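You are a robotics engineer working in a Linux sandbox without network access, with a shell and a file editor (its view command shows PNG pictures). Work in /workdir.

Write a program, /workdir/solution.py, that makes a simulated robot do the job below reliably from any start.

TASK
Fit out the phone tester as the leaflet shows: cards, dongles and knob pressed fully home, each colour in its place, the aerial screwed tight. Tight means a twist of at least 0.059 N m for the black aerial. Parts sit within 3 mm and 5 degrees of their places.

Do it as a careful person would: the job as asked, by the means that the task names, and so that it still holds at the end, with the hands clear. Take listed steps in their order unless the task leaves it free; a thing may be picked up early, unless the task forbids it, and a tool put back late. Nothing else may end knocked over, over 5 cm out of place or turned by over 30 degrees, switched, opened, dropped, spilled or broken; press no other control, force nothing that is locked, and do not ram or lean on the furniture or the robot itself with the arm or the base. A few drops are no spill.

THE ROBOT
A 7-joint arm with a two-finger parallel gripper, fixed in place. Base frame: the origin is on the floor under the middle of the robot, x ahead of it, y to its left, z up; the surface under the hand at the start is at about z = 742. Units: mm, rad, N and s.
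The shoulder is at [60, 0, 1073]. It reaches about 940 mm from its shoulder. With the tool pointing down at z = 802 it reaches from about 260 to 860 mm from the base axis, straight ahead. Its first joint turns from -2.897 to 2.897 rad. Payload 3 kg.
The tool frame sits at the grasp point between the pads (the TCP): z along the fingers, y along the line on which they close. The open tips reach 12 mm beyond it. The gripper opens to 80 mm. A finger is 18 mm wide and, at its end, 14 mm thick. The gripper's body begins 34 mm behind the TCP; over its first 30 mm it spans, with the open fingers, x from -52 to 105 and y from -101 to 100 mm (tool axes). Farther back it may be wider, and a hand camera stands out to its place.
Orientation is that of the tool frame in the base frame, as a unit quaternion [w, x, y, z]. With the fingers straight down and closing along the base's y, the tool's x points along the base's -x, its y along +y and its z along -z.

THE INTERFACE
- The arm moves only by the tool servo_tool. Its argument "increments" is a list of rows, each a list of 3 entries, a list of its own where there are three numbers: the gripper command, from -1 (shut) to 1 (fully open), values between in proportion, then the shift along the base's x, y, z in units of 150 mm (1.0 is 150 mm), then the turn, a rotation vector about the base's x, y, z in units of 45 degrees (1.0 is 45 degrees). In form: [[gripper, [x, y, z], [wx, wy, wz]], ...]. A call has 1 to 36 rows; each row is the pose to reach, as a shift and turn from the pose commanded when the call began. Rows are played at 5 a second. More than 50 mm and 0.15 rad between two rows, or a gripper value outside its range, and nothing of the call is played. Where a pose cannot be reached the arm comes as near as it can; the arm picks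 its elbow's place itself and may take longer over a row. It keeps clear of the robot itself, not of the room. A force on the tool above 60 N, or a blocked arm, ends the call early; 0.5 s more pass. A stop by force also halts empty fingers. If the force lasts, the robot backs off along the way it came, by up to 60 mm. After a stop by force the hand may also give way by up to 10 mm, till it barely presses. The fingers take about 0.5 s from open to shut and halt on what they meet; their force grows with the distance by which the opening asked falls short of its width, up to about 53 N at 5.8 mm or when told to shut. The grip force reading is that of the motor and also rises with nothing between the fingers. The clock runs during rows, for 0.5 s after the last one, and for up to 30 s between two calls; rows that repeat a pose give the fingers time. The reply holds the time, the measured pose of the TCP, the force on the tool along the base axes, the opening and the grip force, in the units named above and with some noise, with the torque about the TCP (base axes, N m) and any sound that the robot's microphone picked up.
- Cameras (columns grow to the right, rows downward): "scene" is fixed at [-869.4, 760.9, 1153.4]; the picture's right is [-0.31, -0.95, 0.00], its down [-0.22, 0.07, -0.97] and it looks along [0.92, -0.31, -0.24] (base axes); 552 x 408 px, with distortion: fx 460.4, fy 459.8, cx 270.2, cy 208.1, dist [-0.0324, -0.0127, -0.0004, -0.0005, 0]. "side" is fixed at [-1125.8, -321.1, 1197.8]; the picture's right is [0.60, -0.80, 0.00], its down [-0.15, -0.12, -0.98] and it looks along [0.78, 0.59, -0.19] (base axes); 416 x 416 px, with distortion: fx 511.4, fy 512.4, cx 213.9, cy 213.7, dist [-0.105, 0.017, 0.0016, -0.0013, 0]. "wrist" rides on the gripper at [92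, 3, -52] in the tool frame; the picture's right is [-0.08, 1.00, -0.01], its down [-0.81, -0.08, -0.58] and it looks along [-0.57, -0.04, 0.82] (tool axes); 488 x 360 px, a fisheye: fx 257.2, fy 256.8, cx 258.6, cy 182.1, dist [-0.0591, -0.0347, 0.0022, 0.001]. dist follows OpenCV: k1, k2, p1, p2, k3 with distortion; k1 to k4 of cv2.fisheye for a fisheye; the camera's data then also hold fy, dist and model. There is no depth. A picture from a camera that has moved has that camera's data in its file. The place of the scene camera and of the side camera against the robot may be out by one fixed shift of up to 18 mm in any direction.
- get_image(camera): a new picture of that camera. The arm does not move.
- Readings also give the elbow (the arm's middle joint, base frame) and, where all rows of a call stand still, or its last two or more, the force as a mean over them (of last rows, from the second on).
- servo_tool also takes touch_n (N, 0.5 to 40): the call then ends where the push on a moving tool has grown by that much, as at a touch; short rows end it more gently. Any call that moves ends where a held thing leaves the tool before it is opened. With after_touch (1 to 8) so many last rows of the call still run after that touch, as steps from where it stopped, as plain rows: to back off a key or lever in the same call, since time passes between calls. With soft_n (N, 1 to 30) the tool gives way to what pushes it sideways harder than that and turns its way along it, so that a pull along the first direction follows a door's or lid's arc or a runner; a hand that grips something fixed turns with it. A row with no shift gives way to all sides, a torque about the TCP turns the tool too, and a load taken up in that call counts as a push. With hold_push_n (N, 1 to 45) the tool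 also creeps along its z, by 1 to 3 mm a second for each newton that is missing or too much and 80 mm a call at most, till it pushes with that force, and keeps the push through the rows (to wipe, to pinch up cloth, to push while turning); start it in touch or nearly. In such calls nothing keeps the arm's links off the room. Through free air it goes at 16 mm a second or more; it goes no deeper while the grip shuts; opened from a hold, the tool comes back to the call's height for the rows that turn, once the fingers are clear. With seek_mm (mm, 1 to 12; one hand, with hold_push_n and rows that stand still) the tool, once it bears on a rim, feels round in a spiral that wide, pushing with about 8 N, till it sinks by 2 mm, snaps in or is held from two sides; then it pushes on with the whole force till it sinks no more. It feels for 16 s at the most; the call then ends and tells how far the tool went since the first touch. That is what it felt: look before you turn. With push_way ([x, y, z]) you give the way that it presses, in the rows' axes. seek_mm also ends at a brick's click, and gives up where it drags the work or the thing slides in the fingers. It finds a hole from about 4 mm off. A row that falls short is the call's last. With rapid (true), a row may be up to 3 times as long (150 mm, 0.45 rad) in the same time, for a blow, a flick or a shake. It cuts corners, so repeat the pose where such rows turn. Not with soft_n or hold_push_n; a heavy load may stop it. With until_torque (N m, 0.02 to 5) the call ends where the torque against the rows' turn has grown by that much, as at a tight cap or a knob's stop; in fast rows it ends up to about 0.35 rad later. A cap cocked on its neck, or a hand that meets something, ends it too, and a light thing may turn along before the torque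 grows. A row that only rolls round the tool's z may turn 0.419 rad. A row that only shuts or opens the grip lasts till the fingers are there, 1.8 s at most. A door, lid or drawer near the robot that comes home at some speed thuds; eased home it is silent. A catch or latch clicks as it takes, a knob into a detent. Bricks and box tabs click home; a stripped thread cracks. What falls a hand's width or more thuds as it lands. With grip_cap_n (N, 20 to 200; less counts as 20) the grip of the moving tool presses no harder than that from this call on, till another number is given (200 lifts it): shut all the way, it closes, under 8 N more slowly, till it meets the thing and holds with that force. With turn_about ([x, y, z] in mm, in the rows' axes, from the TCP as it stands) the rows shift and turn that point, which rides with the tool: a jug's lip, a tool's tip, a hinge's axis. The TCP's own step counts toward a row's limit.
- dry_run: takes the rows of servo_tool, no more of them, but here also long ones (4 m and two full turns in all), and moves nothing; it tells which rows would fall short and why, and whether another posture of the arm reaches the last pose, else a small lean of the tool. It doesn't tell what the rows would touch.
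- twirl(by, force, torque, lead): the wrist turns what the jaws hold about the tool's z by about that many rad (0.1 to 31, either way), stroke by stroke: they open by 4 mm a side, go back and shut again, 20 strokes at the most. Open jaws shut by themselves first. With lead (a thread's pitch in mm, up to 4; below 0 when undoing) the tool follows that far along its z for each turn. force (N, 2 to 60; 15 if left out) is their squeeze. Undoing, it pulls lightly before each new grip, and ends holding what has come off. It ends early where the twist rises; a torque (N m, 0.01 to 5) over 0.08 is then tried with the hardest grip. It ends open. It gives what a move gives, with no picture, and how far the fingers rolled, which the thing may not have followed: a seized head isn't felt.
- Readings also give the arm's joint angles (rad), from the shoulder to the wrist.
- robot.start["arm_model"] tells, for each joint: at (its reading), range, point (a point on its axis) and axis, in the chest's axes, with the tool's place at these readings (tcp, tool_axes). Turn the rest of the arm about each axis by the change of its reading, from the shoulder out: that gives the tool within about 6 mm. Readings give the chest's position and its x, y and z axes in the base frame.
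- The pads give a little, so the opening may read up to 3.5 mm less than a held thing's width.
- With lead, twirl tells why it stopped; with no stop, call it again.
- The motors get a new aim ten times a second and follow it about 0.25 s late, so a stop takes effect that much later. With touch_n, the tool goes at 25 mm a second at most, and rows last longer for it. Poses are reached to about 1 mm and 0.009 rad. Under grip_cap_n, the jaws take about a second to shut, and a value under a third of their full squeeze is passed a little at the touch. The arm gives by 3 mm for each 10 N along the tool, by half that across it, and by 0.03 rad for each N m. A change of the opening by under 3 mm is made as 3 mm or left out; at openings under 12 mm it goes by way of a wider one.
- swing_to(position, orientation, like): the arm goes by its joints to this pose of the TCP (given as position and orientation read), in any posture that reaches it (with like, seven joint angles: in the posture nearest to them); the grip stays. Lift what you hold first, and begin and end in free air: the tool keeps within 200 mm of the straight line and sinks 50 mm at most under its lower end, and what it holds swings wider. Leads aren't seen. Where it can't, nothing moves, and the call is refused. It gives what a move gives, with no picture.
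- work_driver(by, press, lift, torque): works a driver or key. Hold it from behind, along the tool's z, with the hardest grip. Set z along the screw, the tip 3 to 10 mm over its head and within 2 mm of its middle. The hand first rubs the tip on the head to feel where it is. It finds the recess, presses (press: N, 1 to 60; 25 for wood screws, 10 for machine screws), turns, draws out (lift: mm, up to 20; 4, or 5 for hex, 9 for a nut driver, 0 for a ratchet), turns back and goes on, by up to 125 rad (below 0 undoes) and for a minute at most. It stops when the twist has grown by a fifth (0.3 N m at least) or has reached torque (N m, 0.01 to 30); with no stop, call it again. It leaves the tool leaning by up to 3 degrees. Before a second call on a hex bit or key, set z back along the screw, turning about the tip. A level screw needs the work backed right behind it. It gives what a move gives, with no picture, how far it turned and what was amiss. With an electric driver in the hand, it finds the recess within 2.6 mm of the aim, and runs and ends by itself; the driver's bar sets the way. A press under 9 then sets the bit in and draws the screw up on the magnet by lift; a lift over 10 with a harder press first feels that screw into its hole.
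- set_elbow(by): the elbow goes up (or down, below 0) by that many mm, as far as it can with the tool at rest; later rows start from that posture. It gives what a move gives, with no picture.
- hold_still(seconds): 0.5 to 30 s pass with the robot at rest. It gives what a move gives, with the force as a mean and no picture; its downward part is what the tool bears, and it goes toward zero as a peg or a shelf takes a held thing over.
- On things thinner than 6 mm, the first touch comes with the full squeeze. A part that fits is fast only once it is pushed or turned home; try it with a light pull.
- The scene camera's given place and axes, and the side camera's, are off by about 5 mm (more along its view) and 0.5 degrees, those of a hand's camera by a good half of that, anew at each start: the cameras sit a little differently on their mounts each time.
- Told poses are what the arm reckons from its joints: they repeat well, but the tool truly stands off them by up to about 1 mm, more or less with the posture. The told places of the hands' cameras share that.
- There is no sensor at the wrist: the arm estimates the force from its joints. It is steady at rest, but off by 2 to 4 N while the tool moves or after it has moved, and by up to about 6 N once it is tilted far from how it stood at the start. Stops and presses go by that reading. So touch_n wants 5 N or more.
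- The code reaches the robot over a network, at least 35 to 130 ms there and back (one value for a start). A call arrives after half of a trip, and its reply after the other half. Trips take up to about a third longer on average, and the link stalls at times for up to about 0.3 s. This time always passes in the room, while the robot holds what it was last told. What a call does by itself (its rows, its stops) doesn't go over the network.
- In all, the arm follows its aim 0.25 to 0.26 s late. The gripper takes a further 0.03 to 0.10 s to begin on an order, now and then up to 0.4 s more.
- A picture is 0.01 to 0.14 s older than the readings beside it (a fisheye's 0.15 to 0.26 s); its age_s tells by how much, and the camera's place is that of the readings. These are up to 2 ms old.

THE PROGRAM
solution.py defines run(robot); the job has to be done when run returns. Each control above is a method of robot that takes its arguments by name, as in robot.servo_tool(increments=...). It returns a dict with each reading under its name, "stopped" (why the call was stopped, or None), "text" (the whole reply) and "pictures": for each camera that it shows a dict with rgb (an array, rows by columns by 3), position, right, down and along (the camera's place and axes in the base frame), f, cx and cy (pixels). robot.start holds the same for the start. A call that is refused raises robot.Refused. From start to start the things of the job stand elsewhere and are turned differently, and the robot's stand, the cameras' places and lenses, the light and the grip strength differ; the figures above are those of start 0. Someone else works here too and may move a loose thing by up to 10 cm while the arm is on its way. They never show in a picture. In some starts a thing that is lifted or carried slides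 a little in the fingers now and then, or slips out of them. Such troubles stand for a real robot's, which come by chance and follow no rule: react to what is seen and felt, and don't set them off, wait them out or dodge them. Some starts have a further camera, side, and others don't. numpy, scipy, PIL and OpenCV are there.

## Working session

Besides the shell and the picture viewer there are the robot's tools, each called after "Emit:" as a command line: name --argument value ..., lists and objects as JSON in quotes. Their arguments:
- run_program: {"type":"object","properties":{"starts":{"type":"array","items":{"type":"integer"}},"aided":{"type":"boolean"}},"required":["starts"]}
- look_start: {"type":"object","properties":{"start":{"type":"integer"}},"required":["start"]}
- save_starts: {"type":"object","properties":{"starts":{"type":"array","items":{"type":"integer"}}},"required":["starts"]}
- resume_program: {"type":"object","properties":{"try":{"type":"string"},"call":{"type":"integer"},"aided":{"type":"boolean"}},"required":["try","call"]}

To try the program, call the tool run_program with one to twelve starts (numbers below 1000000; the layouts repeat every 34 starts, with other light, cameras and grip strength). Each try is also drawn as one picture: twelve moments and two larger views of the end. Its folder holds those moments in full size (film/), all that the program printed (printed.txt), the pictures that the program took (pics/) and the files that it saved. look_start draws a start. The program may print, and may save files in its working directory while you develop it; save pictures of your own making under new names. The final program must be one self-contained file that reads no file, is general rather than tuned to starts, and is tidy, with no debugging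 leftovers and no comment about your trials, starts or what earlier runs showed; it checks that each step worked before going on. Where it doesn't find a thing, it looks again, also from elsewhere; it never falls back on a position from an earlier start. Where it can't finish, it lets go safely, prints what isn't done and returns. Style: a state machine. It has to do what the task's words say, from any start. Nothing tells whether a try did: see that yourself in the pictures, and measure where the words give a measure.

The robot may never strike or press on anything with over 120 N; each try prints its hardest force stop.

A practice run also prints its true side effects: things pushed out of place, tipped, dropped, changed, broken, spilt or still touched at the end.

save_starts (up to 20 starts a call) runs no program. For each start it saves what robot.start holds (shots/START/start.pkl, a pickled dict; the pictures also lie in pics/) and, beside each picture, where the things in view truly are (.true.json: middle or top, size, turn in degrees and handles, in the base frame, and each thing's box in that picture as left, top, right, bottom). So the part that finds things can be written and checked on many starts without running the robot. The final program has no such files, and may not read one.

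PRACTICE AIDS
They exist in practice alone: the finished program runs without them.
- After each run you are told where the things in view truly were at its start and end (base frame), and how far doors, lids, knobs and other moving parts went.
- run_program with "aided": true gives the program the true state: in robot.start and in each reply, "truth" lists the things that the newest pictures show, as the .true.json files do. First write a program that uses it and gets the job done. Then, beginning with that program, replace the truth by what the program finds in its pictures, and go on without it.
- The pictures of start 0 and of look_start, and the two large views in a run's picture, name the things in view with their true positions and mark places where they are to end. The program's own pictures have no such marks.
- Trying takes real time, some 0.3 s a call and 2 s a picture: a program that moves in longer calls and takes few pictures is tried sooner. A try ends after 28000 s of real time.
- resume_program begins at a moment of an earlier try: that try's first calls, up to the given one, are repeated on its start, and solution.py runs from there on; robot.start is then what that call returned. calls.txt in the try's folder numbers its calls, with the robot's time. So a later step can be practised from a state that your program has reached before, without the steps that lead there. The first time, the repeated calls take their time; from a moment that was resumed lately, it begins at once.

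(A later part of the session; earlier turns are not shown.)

```bash
cd /workdir; f(){ grep "$2" runs/035_start$1/log.txt | grep -v " FIND "| sed -E 's/q7.* el -?[0-9]+//; s/the force on the tool changed by as much as was asked//' | tail -$3 | cut -c1-200; }; f 43 "orange dongle" 28; f 38 "white dongle" 22; f 51 "green card" 46
```

```text
#> plan orange dongle pitch 0 w 9  home cpu 5
324 PICK orange dongle servo  t 628.7 [ -3.7 -34.3 104.4]  F [-1.6 -0.4 -0.6] w 39.2   
326 PICK orange dongle servo  t 632.5 [180.5 -89.6  85.7]  F [-1.2  0.4 -1.3] w 39.2   
327 PICK orange dongle get_i
328 PICK orange dongle servo  t 633.8 [180.5 -89.6  85.7]  F [-1.4  0.3 -1.8] w 20.8   
329 PICK orange dongle servo touch_n t 636.3 [180.5 -89.5  49.6]  F [0.3 0.6 1.6] w 20.8   
330 PICK orange dongle servo  t 637.5 [180.5 -89.5  49.5]  F [0.3 0.7 1.6] w 8.8   
331 PICK orange dongle servo  t 639.2 [179.9 -89.1  85. ] foot[147.5 -55.   14.6] F [-0.2 -0.4 -0.6] w 8.8   
333 CARRY orange dongle servo  t 643.0 [ 32.3 -34.1  99.6] foot[ 0.3  0.6 29.2] F [0.5 0.1 0.9] w 8.8   
334 CARRY orange dongle get_i
335 INSERT orange dongle servo touch_n t 644.7 [ 32.1 -34.6  87.8] foot[-0.2  0.  17.4] F [ 0.1 -2.7 -0.1] w 8.8   
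336 INSERT orange dongle servo touch_n t 647.6 [ 32.5 -34.1  75.9] foot[0.2 0.5 5.5] F [ 0.6  2.  -0.5] w 8.8  stopped in row 12:  
337 INSERT orange dongle servo touch_n t 648.7 [ 32.6 -34.1  75.9] foot[0.2 0.5 5.5] F [-0.5  0.2  3.5] w 8.8   
338 INSERT orange dongle servo touch_n t 649.9 [ 32.7 -34.   75.8] foot[0.3 0.5 5.4] F [-1.3 -1.4  7. ] w 8.8   
339 INSERT orange dongle servo touch_n t 651.0 [ 32.6 -34.1  75.6] foot[0.3 0.5 5.2] F [-0.1 -0.6  8.6] w 8.8   
340 INSERT orange dongle servo touch_n t 652.2 [ 32.9 -33.8  75. ] foot[0.5 0.6 4.6] F [-3.1 -5.2 11.8] w 8.8   
341 INSERT orange dongle servo touch_n t 653.4 [ 32.8 -33.9  74.8] foot[0.5 0.7 4.4] F [-1.4 -4.  14.5] w 8.8   
342 INSERT orange dongle servo touch_n t 654.5 [ 32.9 -33.8  72.2] foot[0.6 0.8 1.8] F [-0.9 -4.2 14.8] w 8.8   
343 INSERT orange dongle servo touch_n t 655.7 [ 32.7 -33.8  69.2] foot[ 0.5  0.9 -1.2] F [ 0.9 -2.8 12.8] w 8.8   {'heard': 'snap'}
344 INSERT orange dongle servo  t 657.0 [ 32.8 -33.8  69.2] foot[ 0.5  0.9 -1.2] F [ 0.4  3.  -0.8] w 8.8   
345 INSERT orange dongle servo  t 658.2 [ 33.  -35.   69.3]  F [ 0.4  1.2 -0.5] w 20.8   
346 INSERT orange dongle servo  t 659.7 [ 32.7 -34.3 104.6]  F [-0.8  0.7 -0.4] w 20.8   
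245 PICK white dongle servo touch_n t 407.4 [ -56.1 -124.2   19.2]  F [ 0.2  0.5 -1.9] w 30.0   
246 PICK white dongle servo  t 408.6 [ -56.2 -124.2   19.2]  F [-0.1  0.4 -2.2] w 30.0   
247 PICK white dongle servo  t 409.7 [ -56.7 -125.6   20.1]  F [ 0.8  0.3 -2.5] w 30.0   
248 PICK white dongle servo touch_n t 411.9 [ -56.3 -124.4   15.2]  F [-0.2 -0.3 -1.4] w 30.0  stopped in row 8:  
249 PICK white dongle servo  t 413.1 [ -56.3 -124.4   15.2]  F [ 0.   0.  -1.7] w 16.7   
250 PICK white dongle servo touch_n t 415.6 [ -56.2 -124.4   30.3]  F [ 0.   0.6 -2.1] w 16.7   
251 PICK white dongle servo  t 417.0 [ -56.1 -124.4   50. ] foot[-14.1 -70.6  12.5] F [-0.8 -0.7 -1.6] w 16.7   
253 CARRY white dongle servo  t 420.8 [  6.6 -33.1  99.8] foot[-0.5  0.6 29.8] F [1.2 0.8 0.2] w 16.7   
254 CARRY white dongle set_e by t 422.5 [  6.4 -33.6  99.3] foot[-0.7  0.1 29.3] F [1.6 1.  0. ] w 16.7   {'out of reach, approached as far as the arm can': 'row 1'}
255 CARRY white dongle get_i
256 INSERT white dongle servo touch_n t 424.2 [  7.3 -33.9  87.2] foot[ 0.2 -0.4 17.2] F [1.5 0.9 0.7] w 16.7   
257 INSERT white dongle servo  t 425.3 [  6.7 -33.1  87.6] foot[ 0.1  0.3 17.5] F [ 1.7  0.9 -0.1] w 16.7   
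258 INSERT white dongle servo  t 426.5 [  6.7 -33.2  86.5] foot[ 0.1  0.1 16.4] F [ 1.8  1.1 -0.2] w 16.7   
259 INSERT white dongle servo touch_n t 428.8 [  6.5 -33.7  76.7] foot[-0.6 -0.2  6.7] F [ 2.3  0.1 -0.8] w 16.7  stopped in row 9:  
260 INSERT white dongle servo touch_n t 429.9 [  6.5 -33.6  75.8] foot[-0.7 -0.1  5.9] F [ 2.1 -0.7  2.5] w 16.7   
261 INSERT white dongle servo touch_n t 431.1 [  6.5 -33.7  74.8] foot[-0.7 -0.1  4.9] F [0.9 0.9 4.4] w 16.7   
262 INSERT white dongle servo touch_n t 432.2 [  6.6 -33.4  73.8] foot[-0.7  0.1  3.9] F [ 1.4 -1.3  7.1] w 16.7   
263 INSERT white dongle servo touch_n t 433.4 [  6.6 -33.5  71.4] foot[-0.7  0.1  1.5] F [0.2 1.1 5.7] w 16.7   
264 INSERT white dongle servo touch_n t 434.5 [  6.6 -33.8  70.3] foot[-0.6 -0.2  0.4] F [0.3 1.4 6. ] w 16.7   {'heard': 'snap'}
265 INSERT white dongle servo  t 435.6 [  6.4 -33.7  70.3] foot[-0.7 -0.2  0.3] F [ 1.   1.6 -0.5] w 16.7   
266 INSERT white dongle servo  t 436.8 [  6.5 -33.8  70.3]  F [ 1.4  1.1 -0.8] w 29.7   
267 INSERT white dongle servo  t 438.4 [  7.  -34.2 105.8]  F [0.9 0.8 0.3] w 29.7   
132 PICK green card servo  t 222.3 [-190.6  -41.2   81.6] foot[-118.7  -69.6   13.7] F [-0.4 -1.2 -0.8] w 5.7   
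134 CARRY green card servo  t 225.1 [-151.1  -18.1   86.2] foot[-79.2 -46.8  18.3] F [-1.3 -1.   0.1] w 0.0  the held thing left the tool 
## CARRY green card: it slipped out of the fingers
135 RECOVER green card servo  t 226.2 [-151.1  -18.1   86.2]  F [-1.4 -1.1  0.1] w 12.0   
136 RECOVER green card servo  t 228.2 [-151.1  -17.8  121.2]  F [-0.5 -1.5 -1.1] w 12.0   
#> found green card [-208.9  -10.4   27. ] tilt 86 true (array([0.2, 0. , 0.4]), 86) [1.56]
#> plan green card pitch -60 w 38 shallow home cpu 0
157 PICK green card servo  t 276.6 [-226.3  -11.9  127.8]  F [ 0.1 -1.9 -0.4] w 68.0   
159 PICK green card servo  t 280.6 [-191.6  -32.3   73.4]  F [-1.2 -1.7 -0.5] w 68.0   
160 PICK green card get_i
161 PICK green card servo  t 281.9 [-191.6  -32.3   73.4]  F [-1.3 -1.7 -0.6] w 50.0   
162 PICK green card servo touch_n t 284.3 [-191.9  -32.7   42.1]  F [-0.2 -1.2 -0.1] w 50.0   
163 PICK green card servo  t 285.4 [-190.9  -33.    42. ]  F [-0.7 -1.4 -1. ] w 50.0   
164 PICK green card servo  t 286.6 [-191.9  -32.8   43.1]  F [-0.6 -1.8 -1.3] w 50.0   
165 PICK green card servo touch_n t 288.7 [-191.9  -33.    38.3]  F [-0.4 -1.4 -1.1] w 50.0  stopped in row 8:  
166 PICK green card servo  t 289.9 [-192.   -33.    38.4]  F [-0.4 -1.3 -1.1] w 36.5   
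167 PICK green card servo touch_n t 292.4 [-191.6  -33.4   53.9]  F [-0.4 -1.1 -1.7] w 36.5   
168 PICK green card servo  t 293.9 [-191.2  -32.9   72.4] foot[-132.8  -17.2   32.4] F [-0.7 -0.9 -0.6] w 36.5   
170 CARRY green card servo  t 298.6 [-83.8  28.6 101.4] foot[-0.9  0.3 28.3] F [-1.6 -1.8 -1.4] w 36.5   
171 CARRY green card set_e by t 299.8 [-83.6  28.6 101.8] foot[-0.5  0.3 28.8] F [-1.3 -2.1  0.1] w 36.5   {'out of reach, approached as far as the arm can': 'row 1'}
172 CARRY green card get_i
173 INSERT green card servo touch_n t 301.4 [-82.9  28.   88.9] foot[ 0.1 -0.2 15.9] F [-1.1 -2.1 -2. ] w 36.5   
174 INSERT green card servo  t 302.6 [-83.2  29.1  88.6] foot[ 0.2  0.3 15.6] F [-1.8 -2.5 -1.3] w 36.5   
175 INSERT green card servo  t 303.8 [-83.   28.6  88.8] foot[ 0.1  0.3 15.8] F [-1.9 -2.5 -0.9] w 36.5   
176 INSERT green card servo touch_n t 306.1 [-83.5  29.2  81.6] foot[-0.3  1.   8.6] F [-1.4 -2.7  0.9] w 36.5  stopped in row 9:  
177 INSERT green card servo touch_n t 307.3 [-83.6  28.9  81.4] foot[-0.3  0.8  8.4] F [-0.8 -1.3  3.5] w 36.5   
178 INSERT green card servo touch_n t 308.4 [-83.4  29.1  81. ] foot[-0.1  0.8  8. ] F [-1.1 -4.3  8.2] w 36.5   
179 INSERT green card servo touch_n t 309.6 [-83.4  28.8  80.7] foot[-0.1  0.5  7.7] F [-2.4 -4.5 12. ] w 36.5   
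180 INSERT green card servo touch_n t 310.8 [-83.6  28.6  80.3] foot[-0.1  0.4  7.4] F [-2.3 -4.5 15.6] w 36.5   
181 INSERT green card servo  t 312.1 [-83.4  28.6  80.4] foot[-0.1  0.5  7.4] F [-0.1 -0.   2. ] w 36.5   
182 INSERT green card servo hold_push_n,seek_mm,push_way t 321.9 [-84.1  25.1  80.8] foot[-1.1 -1.4  7.8] F [-1.5 -1.6  6.7] w 36.5  stopped in row 3: it sank and bears again, or is held from two side
183 INSERT green card servo touch_n t 323.1 [-84.2  25.1  80.8] foot[-1.1 -1.4  7.8] F [-1.9 -2.5  5.2] w 36.5   
184 INSERT green card servo touch_n t 324.2 [-84.2  25.2  80.5] foot[-1.  -1.3  7.5] F [-2.1 -3.2  9.1] w 36.5   
185 INSERT green card servo touch_n t 325.4 [-84.3  25.4  79.8] foot[-1.  -1.1  6.8] F [-2.6 -4.3 13.8] w 36.5   
186 INSERT green card servo touch_n t 326.5 [-84.2  25.4  79.4] foot[-0.9 -0.9  6.5] F [-3.2 -3.9 16.7] w 36.5   
187 INSERT green card servo touch_n t 327.7 [-84.4  25.3  79.5] foot[-0.9 -1.1  6.6] F [-2.7 -4.9 21. ] w 36.5   
188 INSERT green card servo touch_n t 328.8 [-84.5  25.4  78.6] foot[-1.  -0.9  5.7] F [-3.6 -5.4 24.9] w 36.5   
189 INSERT green card servo touch_n t 330.0 [-84.6  25.5  78.3] foot[-0.9 -0.8  5.5] F [-3.7 -6.1 27.7] w 36.5   
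190 INSERT green card servo touch_n t 331.1 [-84.8  25.6  77.6] foot[-1.1 -0.5  4.8] F [-2.7 -5.1 32.3] w 36.7   
191 INSERT green card servo touch_n t 332.3 [-85.4  25.8  74.6] foot[-1.8 -0.3  1.7] F [-3.3 -4.  28.4] w 36.5   
192 INSERT green card servo touch_n t 333.4 [-85.4  25.9  74.5] foot[-1.7 -0.3  1.7] F [-4.2 -4.8 31.4] w 36.5   
193 INSERT green card servo touch_n t 334.6 [-85.6  26.2  74.2] foot[-1.8  0.   1.4] F [-1.9 -3.4 34.3] w 36.5   
194 INSERT green card servo touch_n t 335.7 [-86.2  27.1  73.1] foot[-2.4  1.   0.3] F [-3.2 -2.2 37.1] w 36.5   {'heard': 'snap'}
195 INSERT green card servo  t 337.5 [-85.3  27.3  73.5] foot[-2.3  0.9  0.5] F [-1.8 -3.1  1.5] w 36.5   
196 INSERT green card servo  t 338.6 [-85.6  26.6  72.5]  F [-2.  -2.4 -0.5] w 49.6   
197 INSERT green card servo  t 340.2 [-86.   24.9 107.6]  F [-1.3 -3.2 -1.9] w 49.6   
```

```bash
cd /workdir && ls && wc -l src/*.py && cat dev/build.sh
```

```text
dev
mont.py
pics
runs
shots
solution.py
src
start0
summ.py
summ2.py
v
    30 src/00_head.py
   265 src/10_geometry.py
   169 src/20_models.py
   276 src/30_vision.py
   350 src/40_finders.py
   199 src/50_arm.py
   356 src/60_plan.py
   444 src/70_job.py
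  2089 total
#!/bin/bash
cd /workdir; cat src/*.py > dev/sol.py; cat src/*.py $1 > solution.py; python3 -c "import ast;ast.parse(open('/workdir/solution.py').read())"
```

```bash
cd /workdir && cat src/70_job.py
```

```text
# ---------------------------------------------------------------------------------------------
# The job
# ---------------------------------------------------------------------------------------------

TIGHTENING_TORQUE = 0.09
CLEAR_SPOT = (0, -80, 230)              # in the tester's frame
MOST_SETBACKS, MOST_STEPS = 10, 90      # for each part

# Aim in the tester's frame, turn from straight ahead, pitch and distance of the survey's views.
SURVEY = (((0, 90, 0), 0, 0.3, 400), ((-130, -30, 0), 50, -0.2, 330), ((0, 0, BOARD), 80, 0.3, 220),
          ((0, 0, BOARD), 0, -0.4, 190), ((0, 0, BOARD), -70, 0, 200), ((130, -30, 0), -50, -0.2, 330),
          ((0, 0, 0), 0, -0.25, 380))


class State(Enum):
    LOCATE = auto()
    SURVEY = auto()
    INVENTORY = auto()
    CHOOSE = auto()
    FIND = auto()
    SWEEP = auto()
    PICK = auto()
    CARRY = auto()
    LAY = auto()
    INSERT = auto()
    PRESS = auto()
    SCREW = auto()
    CHECK = auto()
    RECOVER = auto()
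    WITHDRAW = auto()
    END = auto()


class Job:
    """Each state is a method of its name, which returns the next state or raises a Setback."""

    def __init__(self, robot):
        self.arm, self.scene, self.state = Arm(robot), Scene(), State.LOCATE
        self.leaflet, self.views = None, []
        self.part, self.stroke = None, None
        self.place, self.aim = None, None       # where the part is bound for, and its pose there
        self.grasp, self.hold = None, None      # as it was taken, and as it was last seen
        self.steps, self.setbacks = Counter(), Counter()
        self.tries, self.just_found, self.checked = 0, None, False

    def run(self):
        while self.state is not State.END:
            state = self.state
            try:
                self.state = getattr(self, state.name.lower())()
            except Exception as setback:        # a refusal or a failed fit is a setback too
                print(f"{state.name} {self.part.name if self.part else 'bench'}: {setback}")
                self.setbacks[self.part] += 1
                self.state = State.RECOVER
            self.steps[self.part] += 1
            if state is State.WITHDRAW:
                self.state = State.END
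            elif self.setbacks[self.part] >= MOST_SETBACKS or self.steps[self.part] >= MOST_STEPS:
                self.state = State.WITHDRAW
        left = [part.name for part in self.pending] if self.scene.parts else ["everything"]
        print(f"Not done: {', '.join(left)}." if left else "The tester is fitted out.")

    # Means that the states share

    @property
    def pending(self):
        return [part for part in self.scene.parts if part.status is not Status.FITTED]

    @property
    def holding(self):
        return self.part is not None and self.part.status is Status.HELD

    def space(self, part=None):
        return Space(self.arm, self.scene, part)

    def follow(self, route):
        if not route:
            raise Setback("there is no free way")
        self.arm.move(*route)
        self.arm.raise_elbow()

    def travel(self, goal):
        space, grasp = self.space(), self.grasp if self.holding else None
        self.follow(space.route(goal, grasp) or self.unwind() and space.route(goal, grasp))

    def unwind(self):
        """Turns the wrist back, well over the bench, if it has turned over; tells whether it did."""
        arm = self.arm
        if not arm.is_wound:
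            return False
        here, spot = arm.pose, self.scene.tester.world(CLEAR_SPOT)
        for rise, share in itertools.product((1, 0.8, 0.6), (1, 0.5, 0)):
            high = here.raised(rise * max(spot[2] - here.origin[2], 0))
            way = high, high.shifted(share * (spot - high.origin) * (1, 1, 0))
            if arm.can_follow(way):
                arm.move(*way)
                arm.swing_over(spot)
                return True
        return False

    def look(self, target, turn, pitch, distance, earlier=()):
        """A view of the target, from as nearly that side as there is room for, and unlike the
        earlier ones. Each setback moves the viewpoint a little."""
        arm, space, gazes = self.arm, self.space(), []
        self.unwind()
        arm.jaws(WIDE_OPEN)
        heading = self.scene.tester.yaw + QUARTER + turn + 0.25 * np.sin(2 * self.setbacks[self.part])
        for swerve, tilt, back in itertools.product(np.arange(-180, 180, 20) * DEG, (0, 0.2, -0.2, 0.4, 0.6),
                                                    (0, 50, 120)):
            axes = hand_axes(heading + swerve, pitch + tilt)
            gaze = Pose(target - axes @ arm.camera.world((0, 0, distance + back)), axes)
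            repeats = any(view.camera.axes[:, 2] @ axes @ arm.camera.axes[:, 2] > 0.88 for view in earlier)
            gazes.append((abs(swerve) + 2 * abs(tilt) + 0.006 * back + 3 * repeats, gaze))
        routes = (space.route(gaze) for _, gaze in ranked(gazes) if space.gap(gaze, WIDE_OPEN) > 18)
        self.follow(next(filter(None, routes), None))
        return arm.view()

    def look_round(self, target, distance):
        views = []
        for turn in np.array([-95, 0, 95]) * DEG * np.sign(self.arm.posture(self.arm.pose).roll):
            views.append(self.look(target, turn, 0, distance, views))
        return views

    def hover(self, tool, opening):
        """Goes over the part and checks that it is still there. Gives the tool's pose for it."""
        part = self.part
        self.arm.jaws(opening + 18)
        self.travel(backed_off(tool))
        outline = part.kind.outline if part.pose.tilt <= STANDING else part.kind.whole_outline
        found = refit([part.contrasted(self.arm.view())], part.pose, outline, Pose.level(tool.origin),
                      doubt(1.5, 1.5), self.scene.bodies(part))
        shift = found.pose.origin - part.pose.origin
        if found.support > 0.35 and length(shift) < 3.5:
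            part.pose, tool = part.pose.shifted(shift / 2), tool.shifted(shift / 2)
        elif found.visible > 20 and part is not self.just_found:
            raise Setback("it is not where it was")
        self.just_found = None
        self.arm.jaws(opening)
        return tool

    def close_in(self, tool):
        if self.arm.move(tool, stride=5, touch_n=10):
            raise Setback("the hand met something")
        self.arm.settle(tool)

    def let_go(self, status):
        part = self.part
        part.pose = part.home.pose if status is Status.FITTED else self.arm.pose.carrying(self.hold.held)
        part.status = status
        self.arm.jaws(self.grasp.opening)
        self.arm.move(backed_off(self.arm.pose), stride=10, rest=1)

    def put_down(self):
        arm = self.arm
        arm.move(arm.pose.raised(self.scene.tester.origin[2] - arm.pose.origin[2]), stride=2, touch_n=6)
        self.let_go(Status.LOST)

    # The states

    def locate(self):
        """Finds the tester, looking round the robot if it is not in sight."""
        arm, self.scene = self.arm, Scene()
        first = bearing(arm.pose.origin - arm.shoulder)
        tester = spot_tester(arm.view())
        for turn in np.array([0, -40, 40, -80, -120]) * DEG:
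            if tester is None:
                spot = arm.shoulder + 510 * towards(first + turn)
                spot[2] = ROUGH_BENCH_HEIGHT + 300
                self.travel(Pose(spot, hand_axes(first + turn)))
                tester = spot_tester(arm.view())
        if tester is None:
            raise Setback("the tester was not found")
        self.scene.tester = tester
        return State.SURVEY

    def survey(self):
        """Views the bench from all sides, and sets the camera's mount right on the tester."""
        scene, tester = self.scene, self.scene.tester
        self.views, self.leaflet = [], None
        for aim, turn, pitch, distance in SURVEY:
            self.views.append(self.look(tester.world(aim), turn * DEG, pitch, distance))
            if self.leaflet is None:
                self.leaflet = find_leaflet(self.views[0], tester).sure("the leaflet")
                scene.fixtures = [Body(sheet_of(self.leaflet), SHEET)]
        for spread, wide in ((doubt(8, 8, 6, yaw=1.5, size=0.02), True), (doubt(1, 1, 1), False)):
            fits = [fit([view], tester, tester_outline, spread, wide=wide) for view in self.views]
            traces = [found.traces[0] for found in fits if found.support > 0.7]
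            if len(traces) < 4:
                raise Setback("the tester was not seen well")
            tester = calibrate(traces, tester, self.arm.mount)
        self.leaflet = find_leaflet(self.views[0], tester).sure("the leaflet")
        scene.tester = tester
        scene.fixtures = [Body(sheet_of(self.leaflet), SHEET), Body(tester, TESTER_CASE),
                          Body(tester, TESTER_FITTINGS)]
        return State.INVENTORY

    def inventory(self):
        """Reads the leaflet, and lists each part with where it is and where it belongs."""
        scene, tester, views, parts = self.scene, self.scene.tester, self.views, []
        views.append(self.look(sheet_of(self.leaflet).world((*PLAN_MIDDLE, 0)),
                               wrap(self.leaflet.yaw - tester.yaw), 0.15, 240))
        white, plan = read_plan(views[-1], self.leaflet)

        def add(kind, name, pose, spot, turn=0.0, colour=None):
            paints = [colour if paint is None else white / PAPER * paint for paint in kind.paints]
            home = Place(tester.child((*spot, kind.home), turn), kind.turns,
                         tester.scale * (kind.mouth - kind.home))
            parts.append(Part(kind, name, paints, home, pose))

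        def screens():
            return scene.fixtures + [Body(part.pose, part.kind.solids) for part in parts]

        for kind in (CARD, DONGLE):
            rack = find_rack(views, tester, kind, screens()).sure(f"the {kind.name}s' rack")
            stock = read_rack(views, rack, kind, white)
            scene.fixtures.append(Body(rack, kind.rack))
            scene.seats[kind] = [Place(pose, 2, rack.scale * (kind.rack[0].high[2] - kind.rest))
                                 for pose, _ in stock.values()]
            farthest_first = -1 if tester.local(rack.origin)[0] < 0 else 1
            for name, spot, turn in plan[kind][::farthest_first]:
                pose, colour = stock[name]
                add(kind, f"{name} {kind.name}", pose, spot, turn, colour)
        greys = [view.sorted_against(white * STEEL) for view in views]
        for kind, spot, its_views in ((KNOB, SHAFT, greys), (AERIAL, STUD, views)):
            found = find_standing(its_views, tester.child(kind.rest * UP), 380, kind, screens())
            add(kind, kind.name, found.sure(f"the {kind.name}", 0.53 - 0.04 * self.setbacks[None]), spot)
        scene.fixtures.append(Body(parts[-1].pose.child(-AERIAL.rest * UP), AERIAL_STAND))
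        scene.seats[AERIAL] = [Place(parts[-1].pose, AERIAL.turns, 0)]
        scene.parts = parts
        return State.CHOOSE

    def choose(self):
        """Chooses a part of the leaflet's present step, and how to bring it home. Before that, a
        loose part that could not be grasped where it is when its turn comes is moved."""
        scene, pending = self.scene, self.pending
        if not pending:
            return State.WITHDRAW if self.checked else State.CHECK
        for part in sorted(pending, key=lambda part: (part.status is not Status.LOST,
                                                      not part.sits_in(part.home), not scene.is_loose(part))):
            self.part, space = part, self.space(part)
            if part.status is Status.LOST:
                return State.FIND
            if part.sits_in(part.home):
                return State.SCREW if part.kind is AERIAL else State.PRESS
            plan = part.kind is pending[0].kind and space.way_home(part.pose)
            if not plan and scene.is_loose(part) and not space.later().way_home(part.pose):
                plan = space.way_aside() if part.pose.tilt <= STANDING else space.way_into_the_open()
            if plan:
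                break
        else:
            self.part = pending[0]
            plan = self.setbacks[self.part] and self.space(self.part).way_into_the_open()
        if not plan:
            raise Setback("there is no room to grasp it")
        if isinstance(plan, Stroke):
            self.stroke = plan
            return State.SWEEP
        self.grasp, self.place = plan
        self.aim = self.space(self.part).placing(*plan)[1]
        return State.PICK

    def find(self):
        """Looks for a part round where it was last, and then all over the bench."""
        part, scene = self.part, self.scene

        def ground(point):
            return replace(scene.tester, origin=np.append(point[:2], scene.tester.origin[2]))

        def best_pose(views, spot, half_width):
            finder = find_knob if part.kind is KNOB else find_part
            return finder(views, ground(spot), half_width, part, scene.bodies(), scene.free_seats(part))

        all_over = [scene.tester.world((x, -30, 0)) for x in (-150, 150)]
        for aims, distance, half_width in (([part.pose.origin], 290, 160), (all_over, 360, 380)):
            views = [view for aim in aims for view in self.look_round(ground(aim).origin, distance)]
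            middle = best_pose(views, np.mean(aims, axis=0), half_width)[1].world(part.kind.middle)
            merit, pose = best_pose(views + self.look_round(middle, 190), middle, 65)
            if merit > 0.8 - 0.03 * self.setbacks[part]:
                part.pose, part.status, self.just_found = pose, Status.WAITING, part
                return State.CHOOSE
        raise Setback("it was not found")

    def sweep(self):
        """Moves a part that the fingers cannot get round toward the open."""
        arm, part, stroke = self.arm, self.part, self.stroke
        part.misgrips.append(part.pose.within(stroke.start))
        part.strokes.append((part.pose, stroke))
        arm.jaws(0)
        self.travel(stroke.start.raised(HOVER))
        self.close_in(stroke.start.raised(8 * stroke.drags))
        if not stroke.drags:
            arm.move(stroke.start.shifted(stroke.shift), stride=5, touch_n=8)
        elif arm.move(stroke.start.raised(-6), stride=1.5, touch_n=6):
            arm.move(*[arm.pose] * 4, arm.pose.shifted(stroke.shift), stride=4, hold_push_n=8, push_way=[0, 0, -1])
        part.pose, part.status = part.pose.shifted(stroke.shift), Status.LOST
        arm.move(arm.pose.shifted(HOVER * UP - 4 * stroke.way), stride=10)
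        return State.FIND

    def pick(self):
        """Takes the part, and lifts it off its seat."""
        arm, part, grasp = self.arm, self.part, self.grasp
        tool = self.hover(part.pose.holder(grasp.held), grasp.opening)
        shallow = grasp.bite < 6
        part.misgrips.append(grasp.held)
        self.close_in(backed_off(tool, 4 * shallow))
        if shallow:
            arm.move(backed_off(tool, -4), stride=1, touch_n=5)
        offset = (part.pose.within(arm.pose).origin - grasp.held.origin) * (1, 0, 1)
        arm.jaws(0)
        if not (grasp.width - 4 if self.place.steady else 0.6) < arm.opening < grasp.width + 3.5:
            raise Setback("the jaws did not close on it")
        if part.pose.tilt > STANDING and arm.move(arm.pose.raised(15), stride=2, touch_n=20):
            raise Setback("the jaws have caught something fixed")
        part.misgrips.pop()
        self.grasp, part.status = replace(grasp, held=grasp.held.shifted(offset)), Status.HELD
        self.hold, self.tries = self.grasp, 0
        arm.move(tool.raised(HOVER), stride=8, rest=1)
        return State.CARRY

    def carry(self):
        """Brings the part over its place, and looks whether it has slid down in the fingers.
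        Whether it has also turned is harder to see, and is asked only once it has not gone in."""
        arm, grasp, place = self.arm, self.grasp, self.place
        self.tries += 1
        self.travel(self.aim.holder(grasp.held).raised(place.depth + 20))
        if not place.steady:
            return State.LAY
        view = self.part.contrasted(arm.view())
        frame, spread = ((view.tool, doubt(x=2, y=0.3, z=2.5, pitch=4)) if self.tries == 2
                         else (Pose.level(view.tool.origin), doubt(x=0.6, y=0.6, z=4)))
        found = refit([view], view.tool.carrying(grasp.held), grasp.kind.outline, frame, spread)
        held = found.pose.within(view.tool)
        has_slid = found.support > 0.6 and length(held.origin - grasp.held.origin) > 4
        self.hold = replace(grasp, held=held) if has_slid else grasp
        return State.INSERT

    def lay(self):
        """Lays the part down in the open, to be taken anew."""
        self.put_down()
        return State.FIND

    def insert(self):
        """Feels the part into its place. In its home, a push fit is pressed till it snaps."""
        arm, part, place = self.arm, self.part, self.place
        tool, push_fit = self.aim.holder(self.hold.held), place is part.home and part.kind is not AERIAL

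        def offset():
            return (arm.pose.origin - tool.origin) @ place.pose.axes

        self.close_in(tool.raised(place.depth + 8))
        unloaded, arm.snapped = arm.force, False
        arm.move(tool.raised(-4), stride=1.5, touch_n=6)
        if place.depth and not arm.press(unloaded, 14 if push_fit else 3, tool.origin[2] + part.kind.entered):
            if not arm.seek() and length(offset()) > part.kind.entered:
                raise Setback("it did not go in")
        if push_fit and not arm.snapped:
            arm.press(unloaded, 44, tool.origin[2] - 4 - length(self.hold.held.origin - self.grasp.held.origin))
        along, across, height = offset()
        beside = abs(across) > 3 if push_fit else np.hypot(along, across) > 4.5 and height < 1
        if beside and not arm.snapped:
            raise Setback("it went down beside its place")
        self.let_go(Status.FITTED if arm.snapped else Status.LOST if push_fit else Status.WAITING)
        return State.CHOOSE

    def press(self):
        """Presses a part that stands in its home with the shut fingertips."""
        arm, part = self.arm, self.part
        tool = self.space(part).over(part.home.pose.world(part.kind.top * UP) + FINGERTIP * UP, 0)
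        arm.jaws(0)
        self.travel(tool.raised(part.home.depth + 12))
        unloaded, arm.snapped = arm.force, False
        arm.move(tool.raised(-4), stride=1.5, touch_n=6)
        arm.press(unloaded, 48, tool.origin[2] - 4)
        height = arm.pose.origin[2] - tool.origin[2]
        arm.move(tool.raised(HOVER), stride=10)
        if not arm.snapped and abs(height) > 1.5:
            raise Setback("it did not go home")
        part.pose, part.status = part.home.pose, Status.FITTED
        return State.CHOOSE

    def screw(self):
        """Turns the aerial on its stud till it takes the torque. Where the hand cannot stand
        upright so far out, it cranks, and twirls only a little to feel the torque."""
        arm, part = self.arm, self.part
        point = part.home.pose.world(AERIAL.grip * UP)
        outward = bearing(point - arm.shoulder)
        far = arm.posture(Pose(point, hand_axes(outward))).slack < 1
        tool = Pose(point, hand_axes(outward + 0.3, 5.5 * DEG)) if far else self.space(part).over(point, 20)
        self.hover(tool, 20)
        self.close_in(tool)
        for _ in range(5):
            if far:
                arm.crank(point, 4)
            arm.settle(tool)
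            if arm.twirl(0.6 if far else 10, TIGHTENING_TORQUE, THREAD_PITCH):
                part.pose, part.status = part.home.pose, Status.FITTED
                arm.jaws(24)
                arm.move(arm.pose.raised(HOVER), stride=10)
                return State.CHOOSE
        raise Setback("it did not get tight")

    def check(self):
        """Looks the tester over once all is fitted. A part that is not seen in its home is looked for."""
        self.checked = True
        views = self.look_round(self.scene.tester.world((0, 0, BOARD + 20)), 250)
        for part in self.scene.parts:
            if fit_in_home(views, part, self.scene.bodies(part)).support < 0.5:
                part.status = Status.LOST
        return State.CHOOSE

    def recover(self):
        """Backs off. A part that is still held is tried again or laid down, any other is looked for."""
        arm, part = self.arm, self.part
        if part is None:
            return State.LOCATE
        if self.holding and arm.opening < 1:
            back = part.pose.origin - arm.pose.origin
            part.pose = replace(part.pose, origin=arm.pose.origin + unit(back) * min(length(back), 80))
        if not self.holding or arm.opening < 1:
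            part.status = Status.LOST
            arm.jaws(max(arm.asked_opening, arm.opening + 12))
        if arm.pose.origin[2] < self.scene.tester.origin[2] + 130:
            arm.move(backed_off(arm.pose), stride=8)
        if self.holding and self.tries >= 3:
            part.misgrips.append(self.grasp.held)
            space = self.space()
            self.place = min(self.scene.lying_places(part.kind, arm.pose.carrying(self.grasp.held)),
                             key=lambda place: space.placing(self.grasp, place)[0])
            self.aim = self.place.pose
        return State.CARRY if self.holding else State.FIND

    def withdraw(self):
        """Sets down what is still held, and takes the hand clear."""
        arm, tester = self.arm, self.scene.tester
        if self.holding:
            self.put_down()
        if tester:
            spot = tester.world(CLEAR_SPOT)
            self.travel(Pose(spot, hand_axes(bearing(spot - arm.shoulder))))
        return State.END


def run(robot):
    Job(robot).run()
```

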